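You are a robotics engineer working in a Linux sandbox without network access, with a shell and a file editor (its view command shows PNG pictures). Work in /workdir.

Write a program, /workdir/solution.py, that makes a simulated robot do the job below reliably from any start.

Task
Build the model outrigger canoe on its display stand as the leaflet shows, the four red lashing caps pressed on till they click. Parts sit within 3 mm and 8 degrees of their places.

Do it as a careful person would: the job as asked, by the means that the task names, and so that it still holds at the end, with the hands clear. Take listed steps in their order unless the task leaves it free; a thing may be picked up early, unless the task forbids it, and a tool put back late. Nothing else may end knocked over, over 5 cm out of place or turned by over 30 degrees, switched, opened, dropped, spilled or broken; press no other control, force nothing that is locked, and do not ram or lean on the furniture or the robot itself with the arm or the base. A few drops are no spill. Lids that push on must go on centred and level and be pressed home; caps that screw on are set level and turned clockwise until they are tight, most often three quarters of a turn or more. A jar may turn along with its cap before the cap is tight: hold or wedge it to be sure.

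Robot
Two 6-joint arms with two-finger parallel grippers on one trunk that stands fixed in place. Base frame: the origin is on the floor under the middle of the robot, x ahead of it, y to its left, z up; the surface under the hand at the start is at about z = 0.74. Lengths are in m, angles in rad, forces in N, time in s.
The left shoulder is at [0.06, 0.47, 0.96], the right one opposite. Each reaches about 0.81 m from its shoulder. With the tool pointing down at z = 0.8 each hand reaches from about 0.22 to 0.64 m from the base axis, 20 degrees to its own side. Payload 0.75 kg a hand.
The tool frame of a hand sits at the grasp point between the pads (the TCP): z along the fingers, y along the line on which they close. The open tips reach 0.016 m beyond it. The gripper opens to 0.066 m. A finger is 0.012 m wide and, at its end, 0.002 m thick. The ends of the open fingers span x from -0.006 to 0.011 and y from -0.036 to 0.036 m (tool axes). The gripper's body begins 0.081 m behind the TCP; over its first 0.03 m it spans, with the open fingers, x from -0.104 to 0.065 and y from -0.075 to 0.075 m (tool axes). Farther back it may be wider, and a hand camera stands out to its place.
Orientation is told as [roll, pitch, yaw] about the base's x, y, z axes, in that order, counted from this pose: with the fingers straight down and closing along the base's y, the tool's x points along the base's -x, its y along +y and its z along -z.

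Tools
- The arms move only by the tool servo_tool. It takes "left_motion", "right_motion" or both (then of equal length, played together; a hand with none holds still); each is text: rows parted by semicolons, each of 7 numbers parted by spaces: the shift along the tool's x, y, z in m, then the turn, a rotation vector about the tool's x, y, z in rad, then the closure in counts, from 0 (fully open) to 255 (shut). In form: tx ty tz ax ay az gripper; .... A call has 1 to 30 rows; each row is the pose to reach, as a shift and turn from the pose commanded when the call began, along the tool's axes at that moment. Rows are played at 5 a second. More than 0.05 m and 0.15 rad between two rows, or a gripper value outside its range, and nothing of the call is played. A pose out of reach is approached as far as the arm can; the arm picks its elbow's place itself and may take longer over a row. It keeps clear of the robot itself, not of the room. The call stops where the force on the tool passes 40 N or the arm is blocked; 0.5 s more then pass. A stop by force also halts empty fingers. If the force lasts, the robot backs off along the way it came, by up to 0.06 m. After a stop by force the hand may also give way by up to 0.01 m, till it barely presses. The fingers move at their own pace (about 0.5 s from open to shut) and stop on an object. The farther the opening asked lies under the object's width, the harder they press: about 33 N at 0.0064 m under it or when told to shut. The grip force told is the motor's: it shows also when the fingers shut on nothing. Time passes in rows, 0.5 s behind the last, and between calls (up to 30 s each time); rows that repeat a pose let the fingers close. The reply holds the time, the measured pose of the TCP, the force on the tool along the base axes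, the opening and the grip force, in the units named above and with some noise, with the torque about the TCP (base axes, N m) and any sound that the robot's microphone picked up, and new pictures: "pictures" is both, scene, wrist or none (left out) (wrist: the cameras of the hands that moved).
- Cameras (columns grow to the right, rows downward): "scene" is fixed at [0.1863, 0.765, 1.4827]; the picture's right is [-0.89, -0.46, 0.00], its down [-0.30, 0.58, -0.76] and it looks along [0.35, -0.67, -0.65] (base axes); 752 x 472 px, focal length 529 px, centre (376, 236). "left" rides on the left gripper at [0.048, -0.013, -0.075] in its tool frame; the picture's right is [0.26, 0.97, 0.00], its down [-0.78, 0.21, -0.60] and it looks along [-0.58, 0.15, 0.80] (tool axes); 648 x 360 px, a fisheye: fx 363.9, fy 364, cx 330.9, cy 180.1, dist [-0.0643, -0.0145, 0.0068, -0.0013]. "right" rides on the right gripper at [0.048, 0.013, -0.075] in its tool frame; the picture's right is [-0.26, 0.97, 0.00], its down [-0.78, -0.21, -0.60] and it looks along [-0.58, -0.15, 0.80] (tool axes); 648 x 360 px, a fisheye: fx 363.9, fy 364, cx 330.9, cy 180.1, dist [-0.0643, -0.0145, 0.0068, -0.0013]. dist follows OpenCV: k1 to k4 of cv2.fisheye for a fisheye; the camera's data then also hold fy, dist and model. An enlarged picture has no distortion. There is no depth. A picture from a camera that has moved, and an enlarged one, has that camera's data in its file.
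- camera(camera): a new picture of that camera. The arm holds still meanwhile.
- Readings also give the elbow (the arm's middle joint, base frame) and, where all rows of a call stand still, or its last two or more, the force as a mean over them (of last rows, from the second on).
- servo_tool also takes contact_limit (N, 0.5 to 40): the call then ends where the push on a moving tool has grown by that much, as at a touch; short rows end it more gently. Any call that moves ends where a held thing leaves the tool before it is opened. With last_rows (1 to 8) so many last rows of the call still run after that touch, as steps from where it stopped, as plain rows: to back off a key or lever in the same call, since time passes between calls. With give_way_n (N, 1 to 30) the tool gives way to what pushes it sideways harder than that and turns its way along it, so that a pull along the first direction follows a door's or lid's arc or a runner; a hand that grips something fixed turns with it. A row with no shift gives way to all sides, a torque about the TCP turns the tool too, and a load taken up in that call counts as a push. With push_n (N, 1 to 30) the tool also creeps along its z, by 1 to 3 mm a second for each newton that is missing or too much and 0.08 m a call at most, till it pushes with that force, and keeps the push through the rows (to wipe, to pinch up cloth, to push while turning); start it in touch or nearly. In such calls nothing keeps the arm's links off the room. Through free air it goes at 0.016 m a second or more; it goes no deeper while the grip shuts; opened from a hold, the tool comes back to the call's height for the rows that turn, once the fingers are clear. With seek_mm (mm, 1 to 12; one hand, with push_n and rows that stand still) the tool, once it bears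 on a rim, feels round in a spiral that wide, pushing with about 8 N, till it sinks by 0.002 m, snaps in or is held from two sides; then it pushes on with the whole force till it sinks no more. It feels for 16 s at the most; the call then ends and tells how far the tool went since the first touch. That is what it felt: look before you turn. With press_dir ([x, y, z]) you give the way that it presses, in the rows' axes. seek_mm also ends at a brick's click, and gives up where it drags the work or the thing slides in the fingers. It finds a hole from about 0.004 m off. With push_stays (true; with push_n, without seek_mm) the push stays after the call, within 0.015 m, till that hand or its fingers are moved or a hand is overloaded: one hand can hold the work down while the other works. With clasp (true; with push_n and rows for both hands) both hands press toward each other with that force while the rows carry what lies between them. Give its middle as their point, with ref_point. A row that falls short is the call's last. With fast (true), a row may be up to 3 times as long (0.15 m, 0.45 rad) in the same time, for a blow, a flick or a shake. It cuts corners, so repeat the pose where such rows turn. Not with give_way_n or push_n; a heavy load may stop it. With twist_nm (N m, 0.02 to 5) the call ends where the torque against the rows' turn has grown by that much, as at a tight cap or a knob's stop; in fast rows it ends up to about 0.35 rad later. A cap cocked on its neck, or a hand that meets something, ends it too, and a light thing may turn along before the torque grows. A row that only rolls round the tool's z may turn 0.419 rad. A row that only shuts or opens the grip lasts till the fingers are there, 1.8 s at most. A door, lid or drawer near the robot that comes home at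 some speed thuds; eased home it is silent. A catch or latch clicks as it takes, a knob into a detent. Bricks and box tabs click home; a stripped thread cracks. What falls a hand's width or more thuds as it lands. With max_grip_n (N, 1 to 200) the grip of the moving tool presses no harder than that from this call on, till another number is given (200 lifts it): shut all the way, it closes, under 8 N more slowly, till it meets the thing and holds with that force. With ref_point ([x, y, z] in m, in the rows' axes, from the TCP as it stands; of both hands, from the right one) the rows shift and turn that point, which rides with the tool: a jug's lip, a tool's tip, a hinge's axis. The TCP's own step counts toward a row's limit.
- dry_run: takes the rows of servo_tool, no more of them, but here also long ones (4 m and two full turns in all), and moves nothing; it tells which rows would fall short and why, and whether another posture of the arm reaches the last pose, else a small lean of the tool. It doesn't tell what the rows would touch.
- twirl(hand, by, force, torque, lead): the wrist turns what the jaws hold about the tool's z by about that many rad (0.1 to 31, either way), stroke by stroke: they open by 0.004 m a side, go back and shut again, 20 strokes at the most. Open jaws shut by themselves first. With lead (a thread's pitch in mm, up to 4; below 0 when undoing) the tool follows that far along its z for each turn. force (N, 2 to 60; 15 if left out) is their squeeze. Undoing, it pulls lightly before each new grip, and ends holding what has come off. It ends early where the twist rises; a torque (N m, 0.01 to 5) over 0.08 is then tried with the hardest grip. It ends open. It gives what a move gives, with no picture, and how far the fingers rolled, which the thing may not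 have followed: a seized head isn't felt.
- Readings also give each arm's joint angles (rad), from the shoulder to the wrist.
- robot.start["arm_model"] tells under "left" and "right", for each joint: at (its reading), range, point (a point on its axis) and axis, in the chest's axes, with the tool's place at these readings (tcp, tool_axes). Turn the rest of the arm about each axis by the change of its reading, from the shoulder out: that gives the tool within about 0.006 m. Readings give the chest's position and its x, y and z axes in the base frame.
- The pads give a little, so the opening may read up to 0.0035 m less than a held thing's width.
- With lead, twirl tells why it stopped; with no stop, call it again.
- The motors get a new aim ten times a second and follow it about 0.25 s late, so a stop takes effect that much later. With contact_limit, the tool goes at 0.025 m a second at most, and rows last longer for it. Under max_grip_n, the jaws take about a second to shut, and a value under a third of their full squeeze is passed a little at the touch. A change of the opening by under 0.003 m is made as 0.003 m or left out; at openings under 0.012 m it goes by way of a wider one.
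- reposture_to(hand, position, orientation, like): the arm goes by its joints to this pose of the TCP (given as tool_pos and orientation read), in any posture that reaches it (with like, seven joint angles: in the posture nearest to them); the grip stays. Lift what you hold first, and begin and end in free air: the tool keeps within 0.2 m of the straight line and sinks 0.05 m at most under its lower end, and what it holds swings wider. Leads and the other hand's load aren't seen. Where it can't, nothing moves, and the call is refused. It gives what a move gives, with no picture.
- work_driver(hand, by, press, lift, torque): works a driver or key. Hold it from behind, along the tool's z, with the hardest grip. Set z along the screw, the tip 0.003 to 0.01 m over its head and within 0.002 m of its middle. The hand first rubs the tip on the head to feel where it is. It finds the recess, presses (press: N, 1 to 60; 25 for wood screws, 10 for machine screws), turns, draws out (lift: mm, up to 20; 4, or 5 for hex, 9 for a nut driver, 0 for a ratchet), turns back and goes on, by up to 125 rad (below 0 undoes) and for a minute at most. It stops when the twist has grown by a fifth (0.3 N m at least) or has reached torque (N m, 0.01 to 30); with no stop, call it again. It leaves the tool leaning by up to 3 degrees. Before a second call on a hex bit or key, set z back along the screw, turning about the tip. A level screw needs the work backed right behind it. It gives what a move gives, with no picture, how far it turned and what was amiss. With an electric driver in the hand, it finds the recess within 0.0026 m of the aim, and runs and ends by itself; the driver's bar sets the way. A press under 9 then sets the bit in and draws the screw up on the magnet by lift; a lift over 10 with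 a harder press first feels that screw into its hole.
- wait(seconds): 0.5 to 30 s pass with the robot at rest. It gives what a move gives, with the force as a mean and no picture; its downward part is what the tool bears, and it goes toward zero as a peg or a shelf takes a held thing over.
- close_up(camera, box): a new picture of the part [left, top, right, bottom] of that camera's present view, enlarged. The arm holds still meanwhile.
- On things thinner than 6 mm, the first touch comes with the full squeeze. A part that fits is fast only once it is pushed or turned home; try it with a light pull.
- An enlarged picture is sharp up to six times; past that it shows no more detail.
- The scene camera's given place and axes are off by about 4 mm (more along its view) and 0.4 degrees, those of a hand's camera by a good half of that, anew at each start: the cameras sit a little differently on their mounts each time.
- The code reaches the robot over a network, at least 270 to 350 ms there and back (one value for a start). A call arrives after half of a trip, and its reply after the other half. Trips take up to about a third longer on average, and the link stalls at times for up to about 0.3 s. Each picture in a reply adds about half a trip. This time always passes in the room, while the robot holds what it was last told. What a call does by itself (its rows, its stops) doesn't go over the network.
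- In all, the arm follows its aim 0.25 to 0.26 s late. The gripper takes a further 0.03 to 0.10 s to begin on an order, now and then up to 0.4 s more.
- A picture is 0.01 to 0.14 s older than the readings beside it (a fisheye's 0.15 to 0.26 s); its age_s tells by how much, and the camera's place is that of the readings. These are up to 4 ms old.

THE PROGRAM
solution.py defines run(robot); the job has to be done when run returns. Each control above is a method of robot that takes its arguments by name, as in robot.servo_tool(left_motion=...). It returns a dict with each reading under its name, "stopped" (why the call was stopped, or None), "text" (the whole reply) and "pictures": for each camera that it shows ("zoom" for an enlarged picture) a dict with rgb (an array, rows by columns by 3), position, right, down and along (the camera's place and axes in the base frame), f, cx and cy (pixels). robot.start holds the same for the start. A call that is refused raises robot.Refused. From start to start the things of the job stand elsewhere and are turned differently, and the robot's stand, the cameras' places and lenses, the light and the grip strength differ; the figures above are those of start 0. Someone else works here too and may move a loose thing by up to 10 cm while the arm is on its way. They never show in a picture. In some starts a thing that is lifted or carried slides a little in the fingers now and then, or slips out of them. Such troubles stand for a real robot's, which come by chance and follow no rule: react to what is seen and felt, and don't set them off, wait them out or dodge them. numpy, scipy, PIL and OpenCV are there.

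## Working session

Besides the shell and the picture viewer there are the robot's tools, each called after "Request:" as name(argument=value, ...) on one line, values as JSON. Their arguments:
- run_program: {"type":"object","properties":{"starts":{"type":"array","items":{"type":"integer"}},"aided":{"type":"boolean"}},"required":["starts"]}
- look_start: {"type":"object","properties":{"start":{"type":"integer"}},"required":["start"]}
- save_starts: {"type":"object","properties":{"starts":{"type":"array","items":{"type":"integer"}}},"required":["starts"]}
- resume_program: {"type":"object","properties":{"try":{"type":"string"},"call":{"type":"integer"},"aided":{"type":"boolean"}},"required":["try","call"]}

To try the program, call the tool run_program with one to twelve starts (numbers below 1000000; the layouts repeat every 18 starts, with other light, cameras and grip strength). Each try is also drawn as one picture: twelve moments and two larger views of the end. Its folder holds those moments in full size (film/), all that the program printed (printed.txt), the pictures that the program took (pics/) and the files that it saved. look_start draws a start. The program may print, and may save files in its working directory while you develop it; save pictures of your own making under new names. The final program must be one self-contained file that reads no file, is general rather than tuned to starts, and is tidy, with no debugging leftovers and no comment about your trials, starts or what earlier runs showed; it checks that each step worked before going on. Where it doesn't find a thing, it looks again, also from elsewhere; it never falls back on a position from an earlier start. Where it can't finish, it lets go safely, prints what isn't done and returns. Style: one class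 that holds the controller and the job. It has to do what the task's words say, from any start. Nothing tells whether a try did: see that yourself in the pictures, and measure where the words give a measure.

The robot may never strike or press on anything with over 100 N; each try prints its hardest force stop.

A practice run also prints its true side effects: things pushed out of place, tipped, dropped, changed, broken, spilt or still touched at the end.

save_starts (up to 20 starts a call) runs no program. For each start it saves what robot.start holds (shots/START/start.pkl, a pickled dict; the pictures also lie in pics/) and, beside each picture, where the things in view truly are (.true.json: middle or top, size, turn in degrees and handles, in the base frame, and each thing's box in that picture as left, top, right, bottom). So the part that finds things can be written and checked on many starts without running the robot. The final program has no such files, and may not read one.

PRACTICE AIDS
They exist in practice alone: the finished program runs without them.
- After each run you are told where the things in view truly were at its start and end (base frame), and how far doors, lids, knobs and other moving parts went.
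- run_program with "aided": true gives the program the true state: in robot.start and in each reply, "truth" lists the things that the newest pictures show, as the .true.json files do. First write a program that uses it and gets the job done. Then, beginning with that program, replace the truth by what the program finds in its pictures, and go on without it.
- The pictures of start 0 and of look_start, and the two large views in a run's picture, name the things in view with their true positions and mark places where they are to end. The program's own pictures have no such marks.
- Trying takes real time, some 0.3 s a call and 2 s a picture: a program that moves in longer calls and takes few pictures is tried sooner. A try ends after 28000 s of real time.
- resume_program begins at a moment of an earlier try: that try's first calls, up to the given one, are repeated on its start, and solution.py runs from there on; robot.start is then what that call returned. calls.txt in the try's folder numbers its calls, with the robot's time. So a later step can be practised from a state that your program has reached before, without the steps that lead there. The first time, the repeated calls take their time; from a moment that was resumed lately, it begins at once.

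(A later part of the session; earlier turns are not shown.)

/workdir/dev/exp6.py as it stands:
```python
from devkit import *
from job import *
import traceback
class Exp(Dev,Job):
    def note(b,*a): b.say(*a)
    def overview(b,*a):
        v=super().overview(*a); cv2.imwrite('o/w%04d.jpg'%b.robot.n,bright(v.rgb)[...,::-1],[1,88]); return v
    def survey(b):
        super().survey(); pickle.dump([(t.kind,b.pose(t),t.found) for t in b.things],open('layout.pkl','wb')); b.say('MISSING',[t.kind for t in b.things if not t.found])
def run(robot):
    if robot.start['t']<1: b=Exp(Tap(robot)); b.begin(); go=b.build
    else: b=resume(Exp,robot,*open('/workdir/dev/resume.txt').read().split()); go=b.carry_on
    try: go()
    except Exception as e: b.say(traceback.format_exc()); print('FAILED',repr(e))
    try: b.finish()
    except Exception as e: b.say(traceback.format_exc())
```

```bash
cd /workdir; ls; ls dev dev/src; wc -l dev/src/*; cat solution.py
```

```text
dev
pics
runs
shots
solution.py
src
start0
v
dev:
__pycache__
aid.py
b.pkl
bench.pkl
bench.py
bench2.py
bench3.py
bench4.py
build.py
devkit.py
draw.py
ed.py
exp1.py
exp2.py
exp3.py
exp4.py
exp5.py
exp6.py
f1.py
feet.pkl
ins.py
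mock.py
mv.py
o
old
param.py
peek.py
pic.py
plot.py
refit.py
shapes0.py
shapes1.py
shapes2.py
sheet.py
survey.py
t1.py
t10.py
t11.py
t12.py
t13.py
t2.py
t20.py
t21.py
t22.py
t23.py
t24.py
t25.py
t3.py
t31.py
t32.py
t33.py
t4.py
t5.py
t6.py
t7.py
t8.py
t9.py
tools.py
top.py
u1.py
u10.py
u11.py
u12.py
u13.py
u14.py
u2.py
u3.py
u4.py
u5.py
u6.py
u7.py
u8.py
u9.py
import sys; sys.path.insert(0,'/workdir/dev')
from exp6 import run
wc: 'dev/src/*': No such file or directory
```

```bash
cd /workdir; wc -l src/*; cat dev/exp6.py; cat dev/build.py; cat dev/t20.py
```

```text
      0 src/__pycache__
     73 src/body.py
    486 src/core.py
    345 src/fit.py
    127 src/forms.py
    158 src/geo.py
    584 src/hands.py
      7 src/head.txt
    297 src/job.py
    116 src/kit.py
    240 src/seek.py
    141 src/shapes.py
    275 src/sight.py
   2849 total
from devkit import *
from job import *
import traceback
class Exp(Dev,Job):
    def note(b,*a): b.say(*a)
    def overview(b,*a):
        v=super().overview(*a); cv2.imwrite('o/w%04d.jpg'%b.robot.n,bright(v.rgb)[...,::-1],[1,88]); return v
    def survey(b):
        super().survey(); pickle.dump([(t.kind,b.pose(t),t.found) for t in b.things],open('layout.pkl','wb')); b.say('MISSING',[t.kind for t in b.things if not t.found])
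def run(robot):
    if robot.start['t']<1: b=Exp(Tap(robot)); b.begin(); go=b.build
    else: b=resume(Exp,robot,*open('/workdir/dev/resume.txt').read().split()); go=b.carry_on
    try: go()
    except Exception as e: b.say(traceback.format_exc()); print('FAILED',repr(e))
    try: b.finish()
    except Exception as e: b.say(traceback.format_exc())
"""python dev/build.py [out]: joins src/* into one self-contained file"""
import ast,re,sys
SRC='/workdir/src/'
def stripped(name):
    text=open(SRC+name+'.py').read(); tree=ast.parse(text); lines=text.split('\n'); drop=set()
    def dev(s): return isinstance(s,ast.Expr) and isinstance(s.value,ast.Call) and isinstance(s.value.func,ast.Attribute) and s.value.func.attr in('note','snap')
    for node in ast.walk(tree):
        for field in('body','orelse','finalbody'):
            body=getattr(node,field,None)
            if isinstance(body,list):
                assert not body or not all(dev(s) for s in body),(name,body[0].lineno)
                for s in body:
                    if dev(s) or isinstance(s,ast.ImportFrom) and s.names[0].name=='*': drop|=set(range(s.lineno-1,s.end_lineno))
                    if isinstance(s,ast.FunctionDef) and s.name in('note','rel'): drop|=set(range(s.lineno-1,s.end_lineno+1))
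    return '\n'.join(l for i,l in enumerate(lines) if i not in drop).strip('\n')
head=open(SRC+'head.txt').read().strip('\n')
parts=[head+'\n'+stripped('geo')]+[stripped(n) for n in('forms','shapes','sight','body','kit')]
consts,bodies=[],[]
for n in('core','hands','seek','fit','job'):
    a,b=re.split(r'^class (?:Core|Hands|Seek|Fit|Job)\b.*\n',stripped(n),flags=re.M)
    if n=='core': a,exc=a.split('class Setback'); exc='class Setback'+exc.strip('\n')
    if n=='job': b,run=b.split('\ndef run(')
    if a.strip(): consts.append(a.strip('\n'))
    bodies.append(b.strip('\n'))
parts+=['# ------------------------------------------------------------------ the job\n\n'+'\n'.join(consts),exc,
        'class Builder:\n    """The controller of both arms, and the job that they do."""\n\n'+'\n\n'.join(bodies),'def run('+run.replace('Job(','Builder(').strip('\n')]
text='\n\n\n'.join(parts)+'\n'
tree=ast.parse(text)
# unused names
names=[n.id for n in ast.walk(tree) if isinstance(n,ast.Name) and isinstance(n.ctx,ast.Load)]+[n.attr for n in ast.walk(tree) if isinstance(n,ast.Attribute)]
for n in ast.walk(tree):
    if isinstance(n,ast.FunctionDef):
        if n.name not in names and n.name not in('run','__init__'): print('unused def',n.name)
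        loads={x.id for x in ast.walk(n) if isinstance(x,ast.Name) and isinstance(x.ctx,ast.Load)}
        un={x.id for x in ast.walk(n) if isinstance(x,ast.Name) and isinstance(x.ctx,ast.Store)}|{a.arg for a in n.args.args}
        un-=loads|{'_','self'}
        if un: print('unused in',n.name,un)
for n in tree.body:
    if isinstance(n,ast.Assign):
        for x in ast.walk(n.targets[0]):
            if isinstance(x,ast.Name) and x.id not in names: print('unused const',x.id)
defs=[n.name for c in tree.body if isinstance(c,ast.ClassDef) for n in c.body if isinstance(n,ast.FunctionDef)]
print('dups',{d for d in defs if defs.count(d)>1},'lines',text.count('\n'),'longest',max(map(len,text.split('\n'))))
open(sys.argv[1] if len(sys.argv)>1 else '/workdir/solution.py','w').write(text)
"""offline: the whole job with perfect sight and no physics"""
import os; os.chdir('/tmp')
from mock import *
from top import *
from job import *
import traceback
STOP=os.environ.get('STOP')
class Dry(Job):
    verbose=False
    def note(b,*a):
        if not isinstance(a[0],str): return
        if a[0]=='rake': b.way=a[3]; b.out.append('rake %s %s %s %s'%(a[1],a[2],a[3].round(3),a[4].round(2)))
        if b.verbose: print(*a,flush=True)
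        elif a[0] in('SETBACK','park','ROUTE') or str(a[0]).startswith('plan') and a[-1]: b.out.append(' '.join(map(str,a if not str(a[0]).startswith('plan') else (b.now,a[0][5:],a[-1]))))
        if a[0]=='-----': b.now=a[2]
    def snap(b,n): b.last=[(t.kind,b.pose(t)) for t in b.things if t.found] if n in('step2','step0') else b.last
    def look(b,camera,things,*a,**k): return np.full(len(things),0.8)
    def face(b,*a): return True
    def regain(b,t,c): return np.full(len(c),0.8)
    def find_again(b,t):
        if t.seen_at is None: raise Setback('found no '+t.kind)
        t.T=shifted(t.T,b.way/2); t.found=True
    def present(b,step,hand,v):
        if step.kind==STOP: raise KeyboardInterrupt
        if v>1: b.out.append('blind '+step.kind)
        super().present(step,hand,v)
    def search(b,*a,**k): pass
    def lean_on(b,h,q,f): b.clicks+=f==12
    def grip(b,hand,o,**k):
        super().grip(hand,o,**k)
    def pick(b,th,hand,g,a=0): b.robot.width[hand]=g.width; a and b.out.append("askew %s %.1f"%(th.kind,a)); super().pick(th,hand,g,a)
    def open_and_leave(b,hand): b.robot.width[hand]=0; super().open_and_leave(hand)
    def lag(b,arm,q,way): return 0*q
    def survey(b):
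        L=found(b.k); b.searched=np.zeros(len(CELLS))
        for t in b.things:
            n=t.kind; i=next((i for i,(m,W) in enumerate(L) if m==n),None)
            if i is not None: b.put(t,None,L.pop(i)[1])
        b.leaflet=pickle.load(open('/workdir/dev/feet.pkl','rb'))[b.k]; b.leaflet=b.leaflet[b.leaflet[:,1]<0.2]; b.table=(b.cloud()[:,0].min(),0.68,-0.52,0.52); b.front=max(b.table[0]+0.06,0.385)
        for t in b.things:
            if not t.found and t.kind in('cap','seat'):
                s,c=b.free_spots(t,b.cloud()); ok=(s[:,1,3]<-0.22)&(s[:,2,2]>0.99); b.put(t,None,s[ok][0])
        for h in HANDS: b.slide(h,frame(DOWN,REST*[1,SIDE[h],1]))
class M(Mock):
    def servo_tool(s,**kw):
        r=super().servo_tool(**kw)
        for h in HANDS: r[h+'_grip_width']=s.r[h+'_grip_width']=max(s.r[h+'_grip_width'],s.width[h])
        return r
ims=[]
for k in map(int,sys.argv[1].split(',')):
    m=M(k); m.width=dict.fromkeys(HANDS,0); b=Dry(m); b.k=k%18; b.random=np.random.default_rng(k//18); b.out=[]; b.verbose=len(sys.argv)>2; t0=time.time()
    try: b.build()
    except (Setback,KeyboardInterrupt) as e: pass
    except Exception: traceback.print_exc()
    W=b.pose(b.the('stand')); print(k,'%.0fs'%(time.time()-t0),'sim %.0f'%m.r['t'],(W[:2,3]*1e3).round(),round(np.degrees(heading(W))),'undone',sum(not s.done for s in b.steps),'|'.join(dict.fromkeys(b.out)).replace('handover','H').replace('relay','R'),flush=True); pickle.dump((b.last,[(t.kind,b.pose(t)) for t in b.things if t.found]),open('/tmp/dry%d.pkl'%k,'wb'))wc: src/__pycache__: Is a directory
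```

```bash
cd /workdir; cat src/job.py
```

```text
from fit import *

# After so many seconds nothing new is begun.
PATIENCE = 5500


class Job(Fit):
    # -------------------------------------------------------------- bringing the stand within reach

    @staticmethod
    def stand_gaps(poses, points, with_hull):
        """For each pose of the stand, the gap between the points and its board, and the hull's place on it if asked."""
        points = points[np.unique((points[:, :2] / 0.006).round(), axis=0, return_index=True)[1], :2]
        local = (points - poses[:, None, :2, 3]) @ poses[:, :2, :2]
        gaps = (np.abs(local) - TOPS["stand"][:2]).max(2)
        if with_hull:
            gaps = np.minimum(gaps, (np.abs(local - [0, 0.055]) - [0.205, 0.022]).max(2))
        return gaps.min(1, initial=1)

    def work_cost(self, poses, points):
        """How badly the stand would suit the work: it should lie across, near the front, between the arms and with room around it."""
        x, y = poses[:, :2, 3].T
        return (np.maximum(x - self.front, 4 * (self.front - x)) / 0.06 + (y / 0.09) ** 2 + np.arcsin(np.abs(poses[:, 0, 0]).clip(0, 1)) / 0.3
                + np.clip(1 - self.stand_gaps(poses, points, True) / 0.035, 0, 1.3))

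    def best_drag(self, hands, without=()):
        """The best way for one of the hands to drag the stand, were these things gone."""
        stand = self.the("stand")
        W, grasps, solid = self.pose(stand), KINDS["stand"].grasps, self.cloud([stand, *without])
        riders = np.concatenate([solid, *[apply(self.pose(thing), thing.form.skin) for thing in self.things if thing.parent is stand]])
        turns = (np.pi / 2 - heading(W)) % np.pi - np.array([0, np.pi])
        moves = itertools.product(np.linspace(0, self.front - W[0, 3], 13), (0, 0.02, -0.02, 0.05, -0.05, 0.08, -0.08, 0.12, -0.12, -0.16),
                                  [turn * share for turn in turns if abs(turn) < 1.9 for share in (1, 0.7, 0.35)] + [0])
        paths = np.array([[frame(rotation(Z * turn * share) @ W[:3, :3], W[:3, 3] + np.array([x, y, 0]) * share) for share in np.linspace(0, 1, 9)]
                          for x, y, turn in moves])
        points = solid[norm(solid[:, :2] - W[:2, 3] + [0.1, 0], axis=1) < 0.45]
        gaps = np.array([self.stand_gaps(paths[:, i], points, self.the("hull").parent is stand) for i in range(9)]).T
        costs = self.work_cost(paths[:, -1], points) + np.maximum(0, 0.5 - gaps[:, 2:].min(1) / 0.04)
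        starts = {hand: self.stances("stand", W, hand, riders, 0.01)[0] for hand in hands}
        for i in np.argsort(costs):
            if (gaps[i] >= np.minimum(gaps[i, 0] - MM + 0.002 * np.arange(9), 0.007)).all():
                tools = paths[i, 2::3, None] @ np.array([grasp.T for grasp in grasps])
                options = [(cost, hand, j) for hand in hands for j, cost in enumerate(starts[hand] + self.awkwardness(hand, tools, WIDEST, 0.01).max(0))]
                for cost, hand, j in sorted(options)[:3]:
                    if np.isfinite(cost + sum(self.tightness(hand, T, grasps[j].width, solid) for T in tools[:, j])):
                        return Record(cost=costs[i], path=paths[i], hand=hand, grasp=grasps[j], effort=cost)
        return Record(cost=np.inf, path=W[None], effort=0)

    def drag(self, path, hand, grasp):
        stand = self.the("stand")
        self.make_room(hand, path[::4] @ grasp.T)
        self.pick(stand, hand, grasp)
        self.play(hand, [self.solve(hand, shifted(W, Z * (self.pose(stand)[2, 3] - W[2, 3])) @ inverse(stand.T)) for W in path[1:]], 0.06, learn=False)
        pivot = frame(p=apply(self.tool(hand), PAD))
        self.release(hand, None)
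        self.lay(stand, 3, 0.08, pivot)
        riders = [thing for thing in self.things if thing.parent is stand]
        for thing in riders:
            self.loosen(thing, 0.5, 0.005)
        self.peer(hand, apply(self.pose(stand), np.array([[0.06, 0, 0.04], [-0.06, 0, 0.04]])), (0.26, 0.36), across=[0.5 * X, 0.5 * Y])
        if not self.look(self.arms[hand].camera, [stand, *riders[:2]])[0] > FAIR:
            self.lose(stand, "the stand is not where it was dragged")

    def clear_way(self, without=()):
        """Parks the small parts that keep the stand from a good place, as far as there is room for them."""
        stuck, board = [], self.the("stand").form.skin[::4]
        for _ in range(6):
            loose = [thing for thing in self.loose() if thing.kind not in ("hull", "float") and not any(thing is other for other in stuck)
                     and self.pose(thing)[2, 3] < TABLE + 0.015 and self.ground(self.pose(thing)[:3, 3]) == TABLE]
            best = self.best_drag(HANDS, [*without, *loose])
            if not best.cost + 0.7 < self.best_drag(HANDS, without).cost:
                return
            clouds = [apply(self.pose(thing), thing.form.skin) for thing in loose]
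            gaps = [min(self.stand_gaps(best.path, points, False).min(), self.stand_gaps(best.path[-1:], points, True)[0] - 0.012) for points in clouds]
            blocks = [thing for i in np.argsort(gaps) for thing in [loose[i]] if gaps[i] < 0.008 and np.isfinite(self.access(thing)[0])]
            if not blocks:
                return
            keep_out = np.concatenate([*[apply(W, board * 1.1) for W in best.path], apply(best.path[-1], board * [1.55, 1.2, 1])])
            if len(self.free_spots(blocks[0], self.cloud(blocks[:1]), keep_out)[0]) < 10:
                stuck.append(blocks[0])
            else:
                self.park(blocks[0], keep_out)

    def empty_hands(self, but=None):
        for hand, arm in self.arms.items():
            if arm.load and arm.load is not but:
                self.set_aside(hand)

    def make_lane(self, without=()):
        """Clears the stand's way as well as can be done, and leaves the hands empty."""
        def attempt():
            self.empty_hands()
            self.clear_way(without)

        self.try_to(attempt, tries=3)
        self.recover()
        self.empty_hands()

    def bring_stand(self, good_enough=lambda: False):
        """Drags the stand toward the robot, as far as there is room or till it is good enough."""
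        stand = self.the("stand")
        for _ in range(4):
            if good_enough():
                return
            now, best = self.work_cost(self.pose(stand)[None], self.cloud([stand]))[0], self.best_drag(self.free_hands())
            self.note("drag %.2f -> %.2f" % (now, best.cost))
            if best.cost > now - 0.45:
                return
            self.drag(best.path, best.hand, best.grasp)

    def hold_up(self, step):
        """Takes the float or the hull out of the stand's way, with the hand that is not needed for dragging."""
        stand, thing, finish = self.the("stand"), step.thing, {}
        for hand in HANDS:
            best = self.best_drag([OTHER[hand]], [thing])
            here, stand.T = stand.T, best.path[-1]
            finish[hand] = np.minimum(self.finishing(step, thing)[hand], 3 + self.leverage(step)) + 2 * min(best.cost, 20) + 0.3 * best.effort
            stand.T = here
        self.retire(self.fetch(thing, finish, 0))

    def make_way(self, step):
        """Brings the cradles for the float or the hull within easy reach."""
        def cost():
            return min(costs.min() for costs in self.finishing(step, step.thing).values())

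        if step.kind == "float":
            self.bring_stand(lambda: cost() < 1.5)
            if cost() > 2.2 and step.thing.parent is None:
                self.hold_up(step)
                self.bring_stand(lambda: cost() < 1)
        else:
            if step.thing.parent is None:
                self.make_lane([step.thing])
                self.hold_up(step)
            self.bring_stand()

    def bring_canoe(self):
        """Drags the stand on with the hull and the float on it, if it does not yet suit the work."""
        stand = self.the("stand")
        if self.work_cost(self.pose(stand)[None], self.cloud([stand]))[0] > 0.5:
            self.make_lane()
            self.bring_stand()

    # -------------------------------------------------------------- the job

    def choose(self, step):
        """Takes the loose part of the step's kind that is easiest to get at."""
        loose = [thing for thing in self.things if thing.kind == step.kind and thing.step is None]
        if not any(thing.found for thing in loose):
            self.find_again(loose[0])
        step.thing = min((thing for thing in loose if thing.found), key=lambda thing: self.access(thing)[0])
        step.thing.step = step

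    def install(self, step):
        if step.thing is None:
            self.choose(step)
        thing, stand = step.thing, self.the("stand")
        self.empty_hands(thing)
        if not thing.found:
            self.find_again(thing)
        if step.kind in ("float", "hull") and thing.parent is not stand:
            self.make_way(step)
        if step.kind == "tiki" and thing.parent is None:
            self.face(thing, 3)
        if thing.parent is stand:
            self.reconsider(step)
        if thing.parent is not stand or not self.in_place(step) and not self.carries(step):
            hand = self.fetch(thing, self.finishing(step, thing))
            self.fit(step, hand)
            self.release(hand, stand)
            if not self.shows(step, hand):
                self.reconsider(step)
        if step.kind == "tiki":
            self.face(thing, 6)
        if not self.in_place(step):
            raise Setback("the %s does not sit right" % step.kind)
        step.done = True

    def carries(self, step):
        """Tells whether other parts have been put on a step's part."""
        return any(host is step and other.thing and other.thing.parent is self.the("stand") for other in self.steps for host in other.hosts)

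    def recover(self):
        """After a setback: finds out what the hands still hold, and looks for what has been lost."""
        for hand, arm in self.arms.items():
            thing = arm.load
            if thing and self.opening(hand) < max(arm.held_at - 0.012, min(0.6 * MM, arm.held_at / 2)):
                arm.load = None
                self.forget(thing, fallen=True)
                self.slide(hand, shifted(self.tool(hand), Z * 0.03))
            elif thing is self.the("stand"):
                self.release(hand, None)
                self.forget(thing)
        for thing in self.things:
            if not thing.found and (thing.seen_at is not None or thing.kind == "stand" and thing.step):
                self.find_again(thing)

    def persist(self, action, *arguments, tries=7):
        """Does something, recovering from its setbacks."""
        for attempt in range(tries):
            if self.reading["t"] > PATIENCE:
                raise TimeoutError("the job takes too long")
            try:
                if attempt:
                    self.recover()
                return action(*arguments)
            except (Setback, ValueError, LookupError) as setback:
                self.note("SETBACK", repr(setback))
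                last = setback
        raise Setback(last)

    def try_to(self, action, *arguments, tries):
        """The same for something that the rest of the job does not depend on."""
        try:
            self.persist(action, *arguments, tries=tries)
        except Setback as setback:
            print(setback)

    def review(self):
        """Looks the canoe over from several sides, and reopens the steps whose parts are not as they should be."""
        stand, rays, doubted = self.the("stand"), [], [step for step in self.steps[1:] if step.done]
        for hand in 3 * HANDS:
            if not doubted:
                break
            self.retire(OTHER[hand])
            points = np.array([self.middle(step.thing) for step in doubted])
            size = norm(points - points.mean(0), axis=1).max()
            if self.peer(hand, points, (0.18 + 0.6 * size, 0.28 + 0.6 * size), across=rays):
                camera = self.arms[hand].camera
                rays.append(0.7 * unit(points.mean(0) - self.pose(camera)[:3, 3]))
                self.loosen(stand, [1, 1, 0.1], [0.001, 0.001, 0.004])
                self.look(camera, [stand, self.the("hull"), self.the("float")])
                for step in [step for step in doubted if unit(apply(inverse(self.pose(camera)), self.middle(step.thing))) @ unit([0, -0.15, 1]) > 0.8]:
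                    self.loosen(step.thing, 0.5, 0.012 if len(step.points) == 1 else 0.004, self.pose(step.thing))
                    score = self.look(camera, [step.thing, step.hosts[0].thing])[0]
                    self.note("review", step.kind, round(score, 2), self.rel(step))
                    if score > FAIR and self.in_place(step):
                        doubted = [other for other in doubted if other is not step]
        for step in doubted:
            step.done = False

    def build(self):
        self.persist(self.survey)
        stand, first = self.the("stand"), self.steps[0]
        stand.step, first.thing, first.done = first, stand, True
        self.snap("step0")
        self.carry_on()

    def press_caps(self):
        caps = [step for step in self.steps if step.kind == "cap" and step.done]
        for host in self.steps[2], self.steps[1]:
            pair = [cap for cap in caps if cap.hosts[0] is host]
            clicks = min(len(caps), self.clicks + sum(not cap.clicked for cap in pair))
            if len(pair) == 2 and clicks > self.clicks:
                self.try_to(self.press, pair, clicks, tries=4)

    def carry_on(self):
        stand = self.the("stand")
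        for _ in range(3):
            for step in self.steps:
                if not step.done and all(host.thing and host.thing.parent is stand or host.done for host in step.hosts):
                    self.note("-----", [other is step for other in self.steps].index(True), step.kind)
                    self.try_to(self.install, step, tries=3 if step.thing and step.thing.parent is stand else 8)
                    if step.kind == "hull" and step.done:
                        self.try_to(self.bring_canoe, tries=3)
                    if step.kind == "cap":
                        self.press_caps()
                    self.snap("step%d" % [other is step for other in self.steps].index(True))
            self.try_to(self.review, tries=3)
            if all(step.done for step in self.steps):
                return

    def let_down(self, hand):
        """Lowers what a hand holds till it bears on something, and lets go of it there."""
        with contextlib.suppress(Setback):
            self.slide(hand, self.grounded(hand, self.tool(hand)), learn=False, contact_limit=8)
        self.release(hand, None)

    def finish(self):
        """Puts down what the hands still hold, takes them clear and tells what is left to do."""
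        for hand, arm in self.arms.items():
            for action in (self.set_aside, self.set_aside, self.let_down, self.retire, self.retire):
                if arm.load or action == self.retire:
                    with contextlib.suppress(Setback):
                        action(hand)
        undone = [step.kind for step in self.steps if not step.done] + ["click of a cap"] * max(0, 4 - self.clicks)
        print("Not done: " + ", ".join(undone) if undone else "The canoe is built.")


def run(robot):
    job = Job(robot)
    try:
        job.build()
    except (Setback, TimeoutError) as reason:
        print(reason)
    finally:
        job.finish()
```

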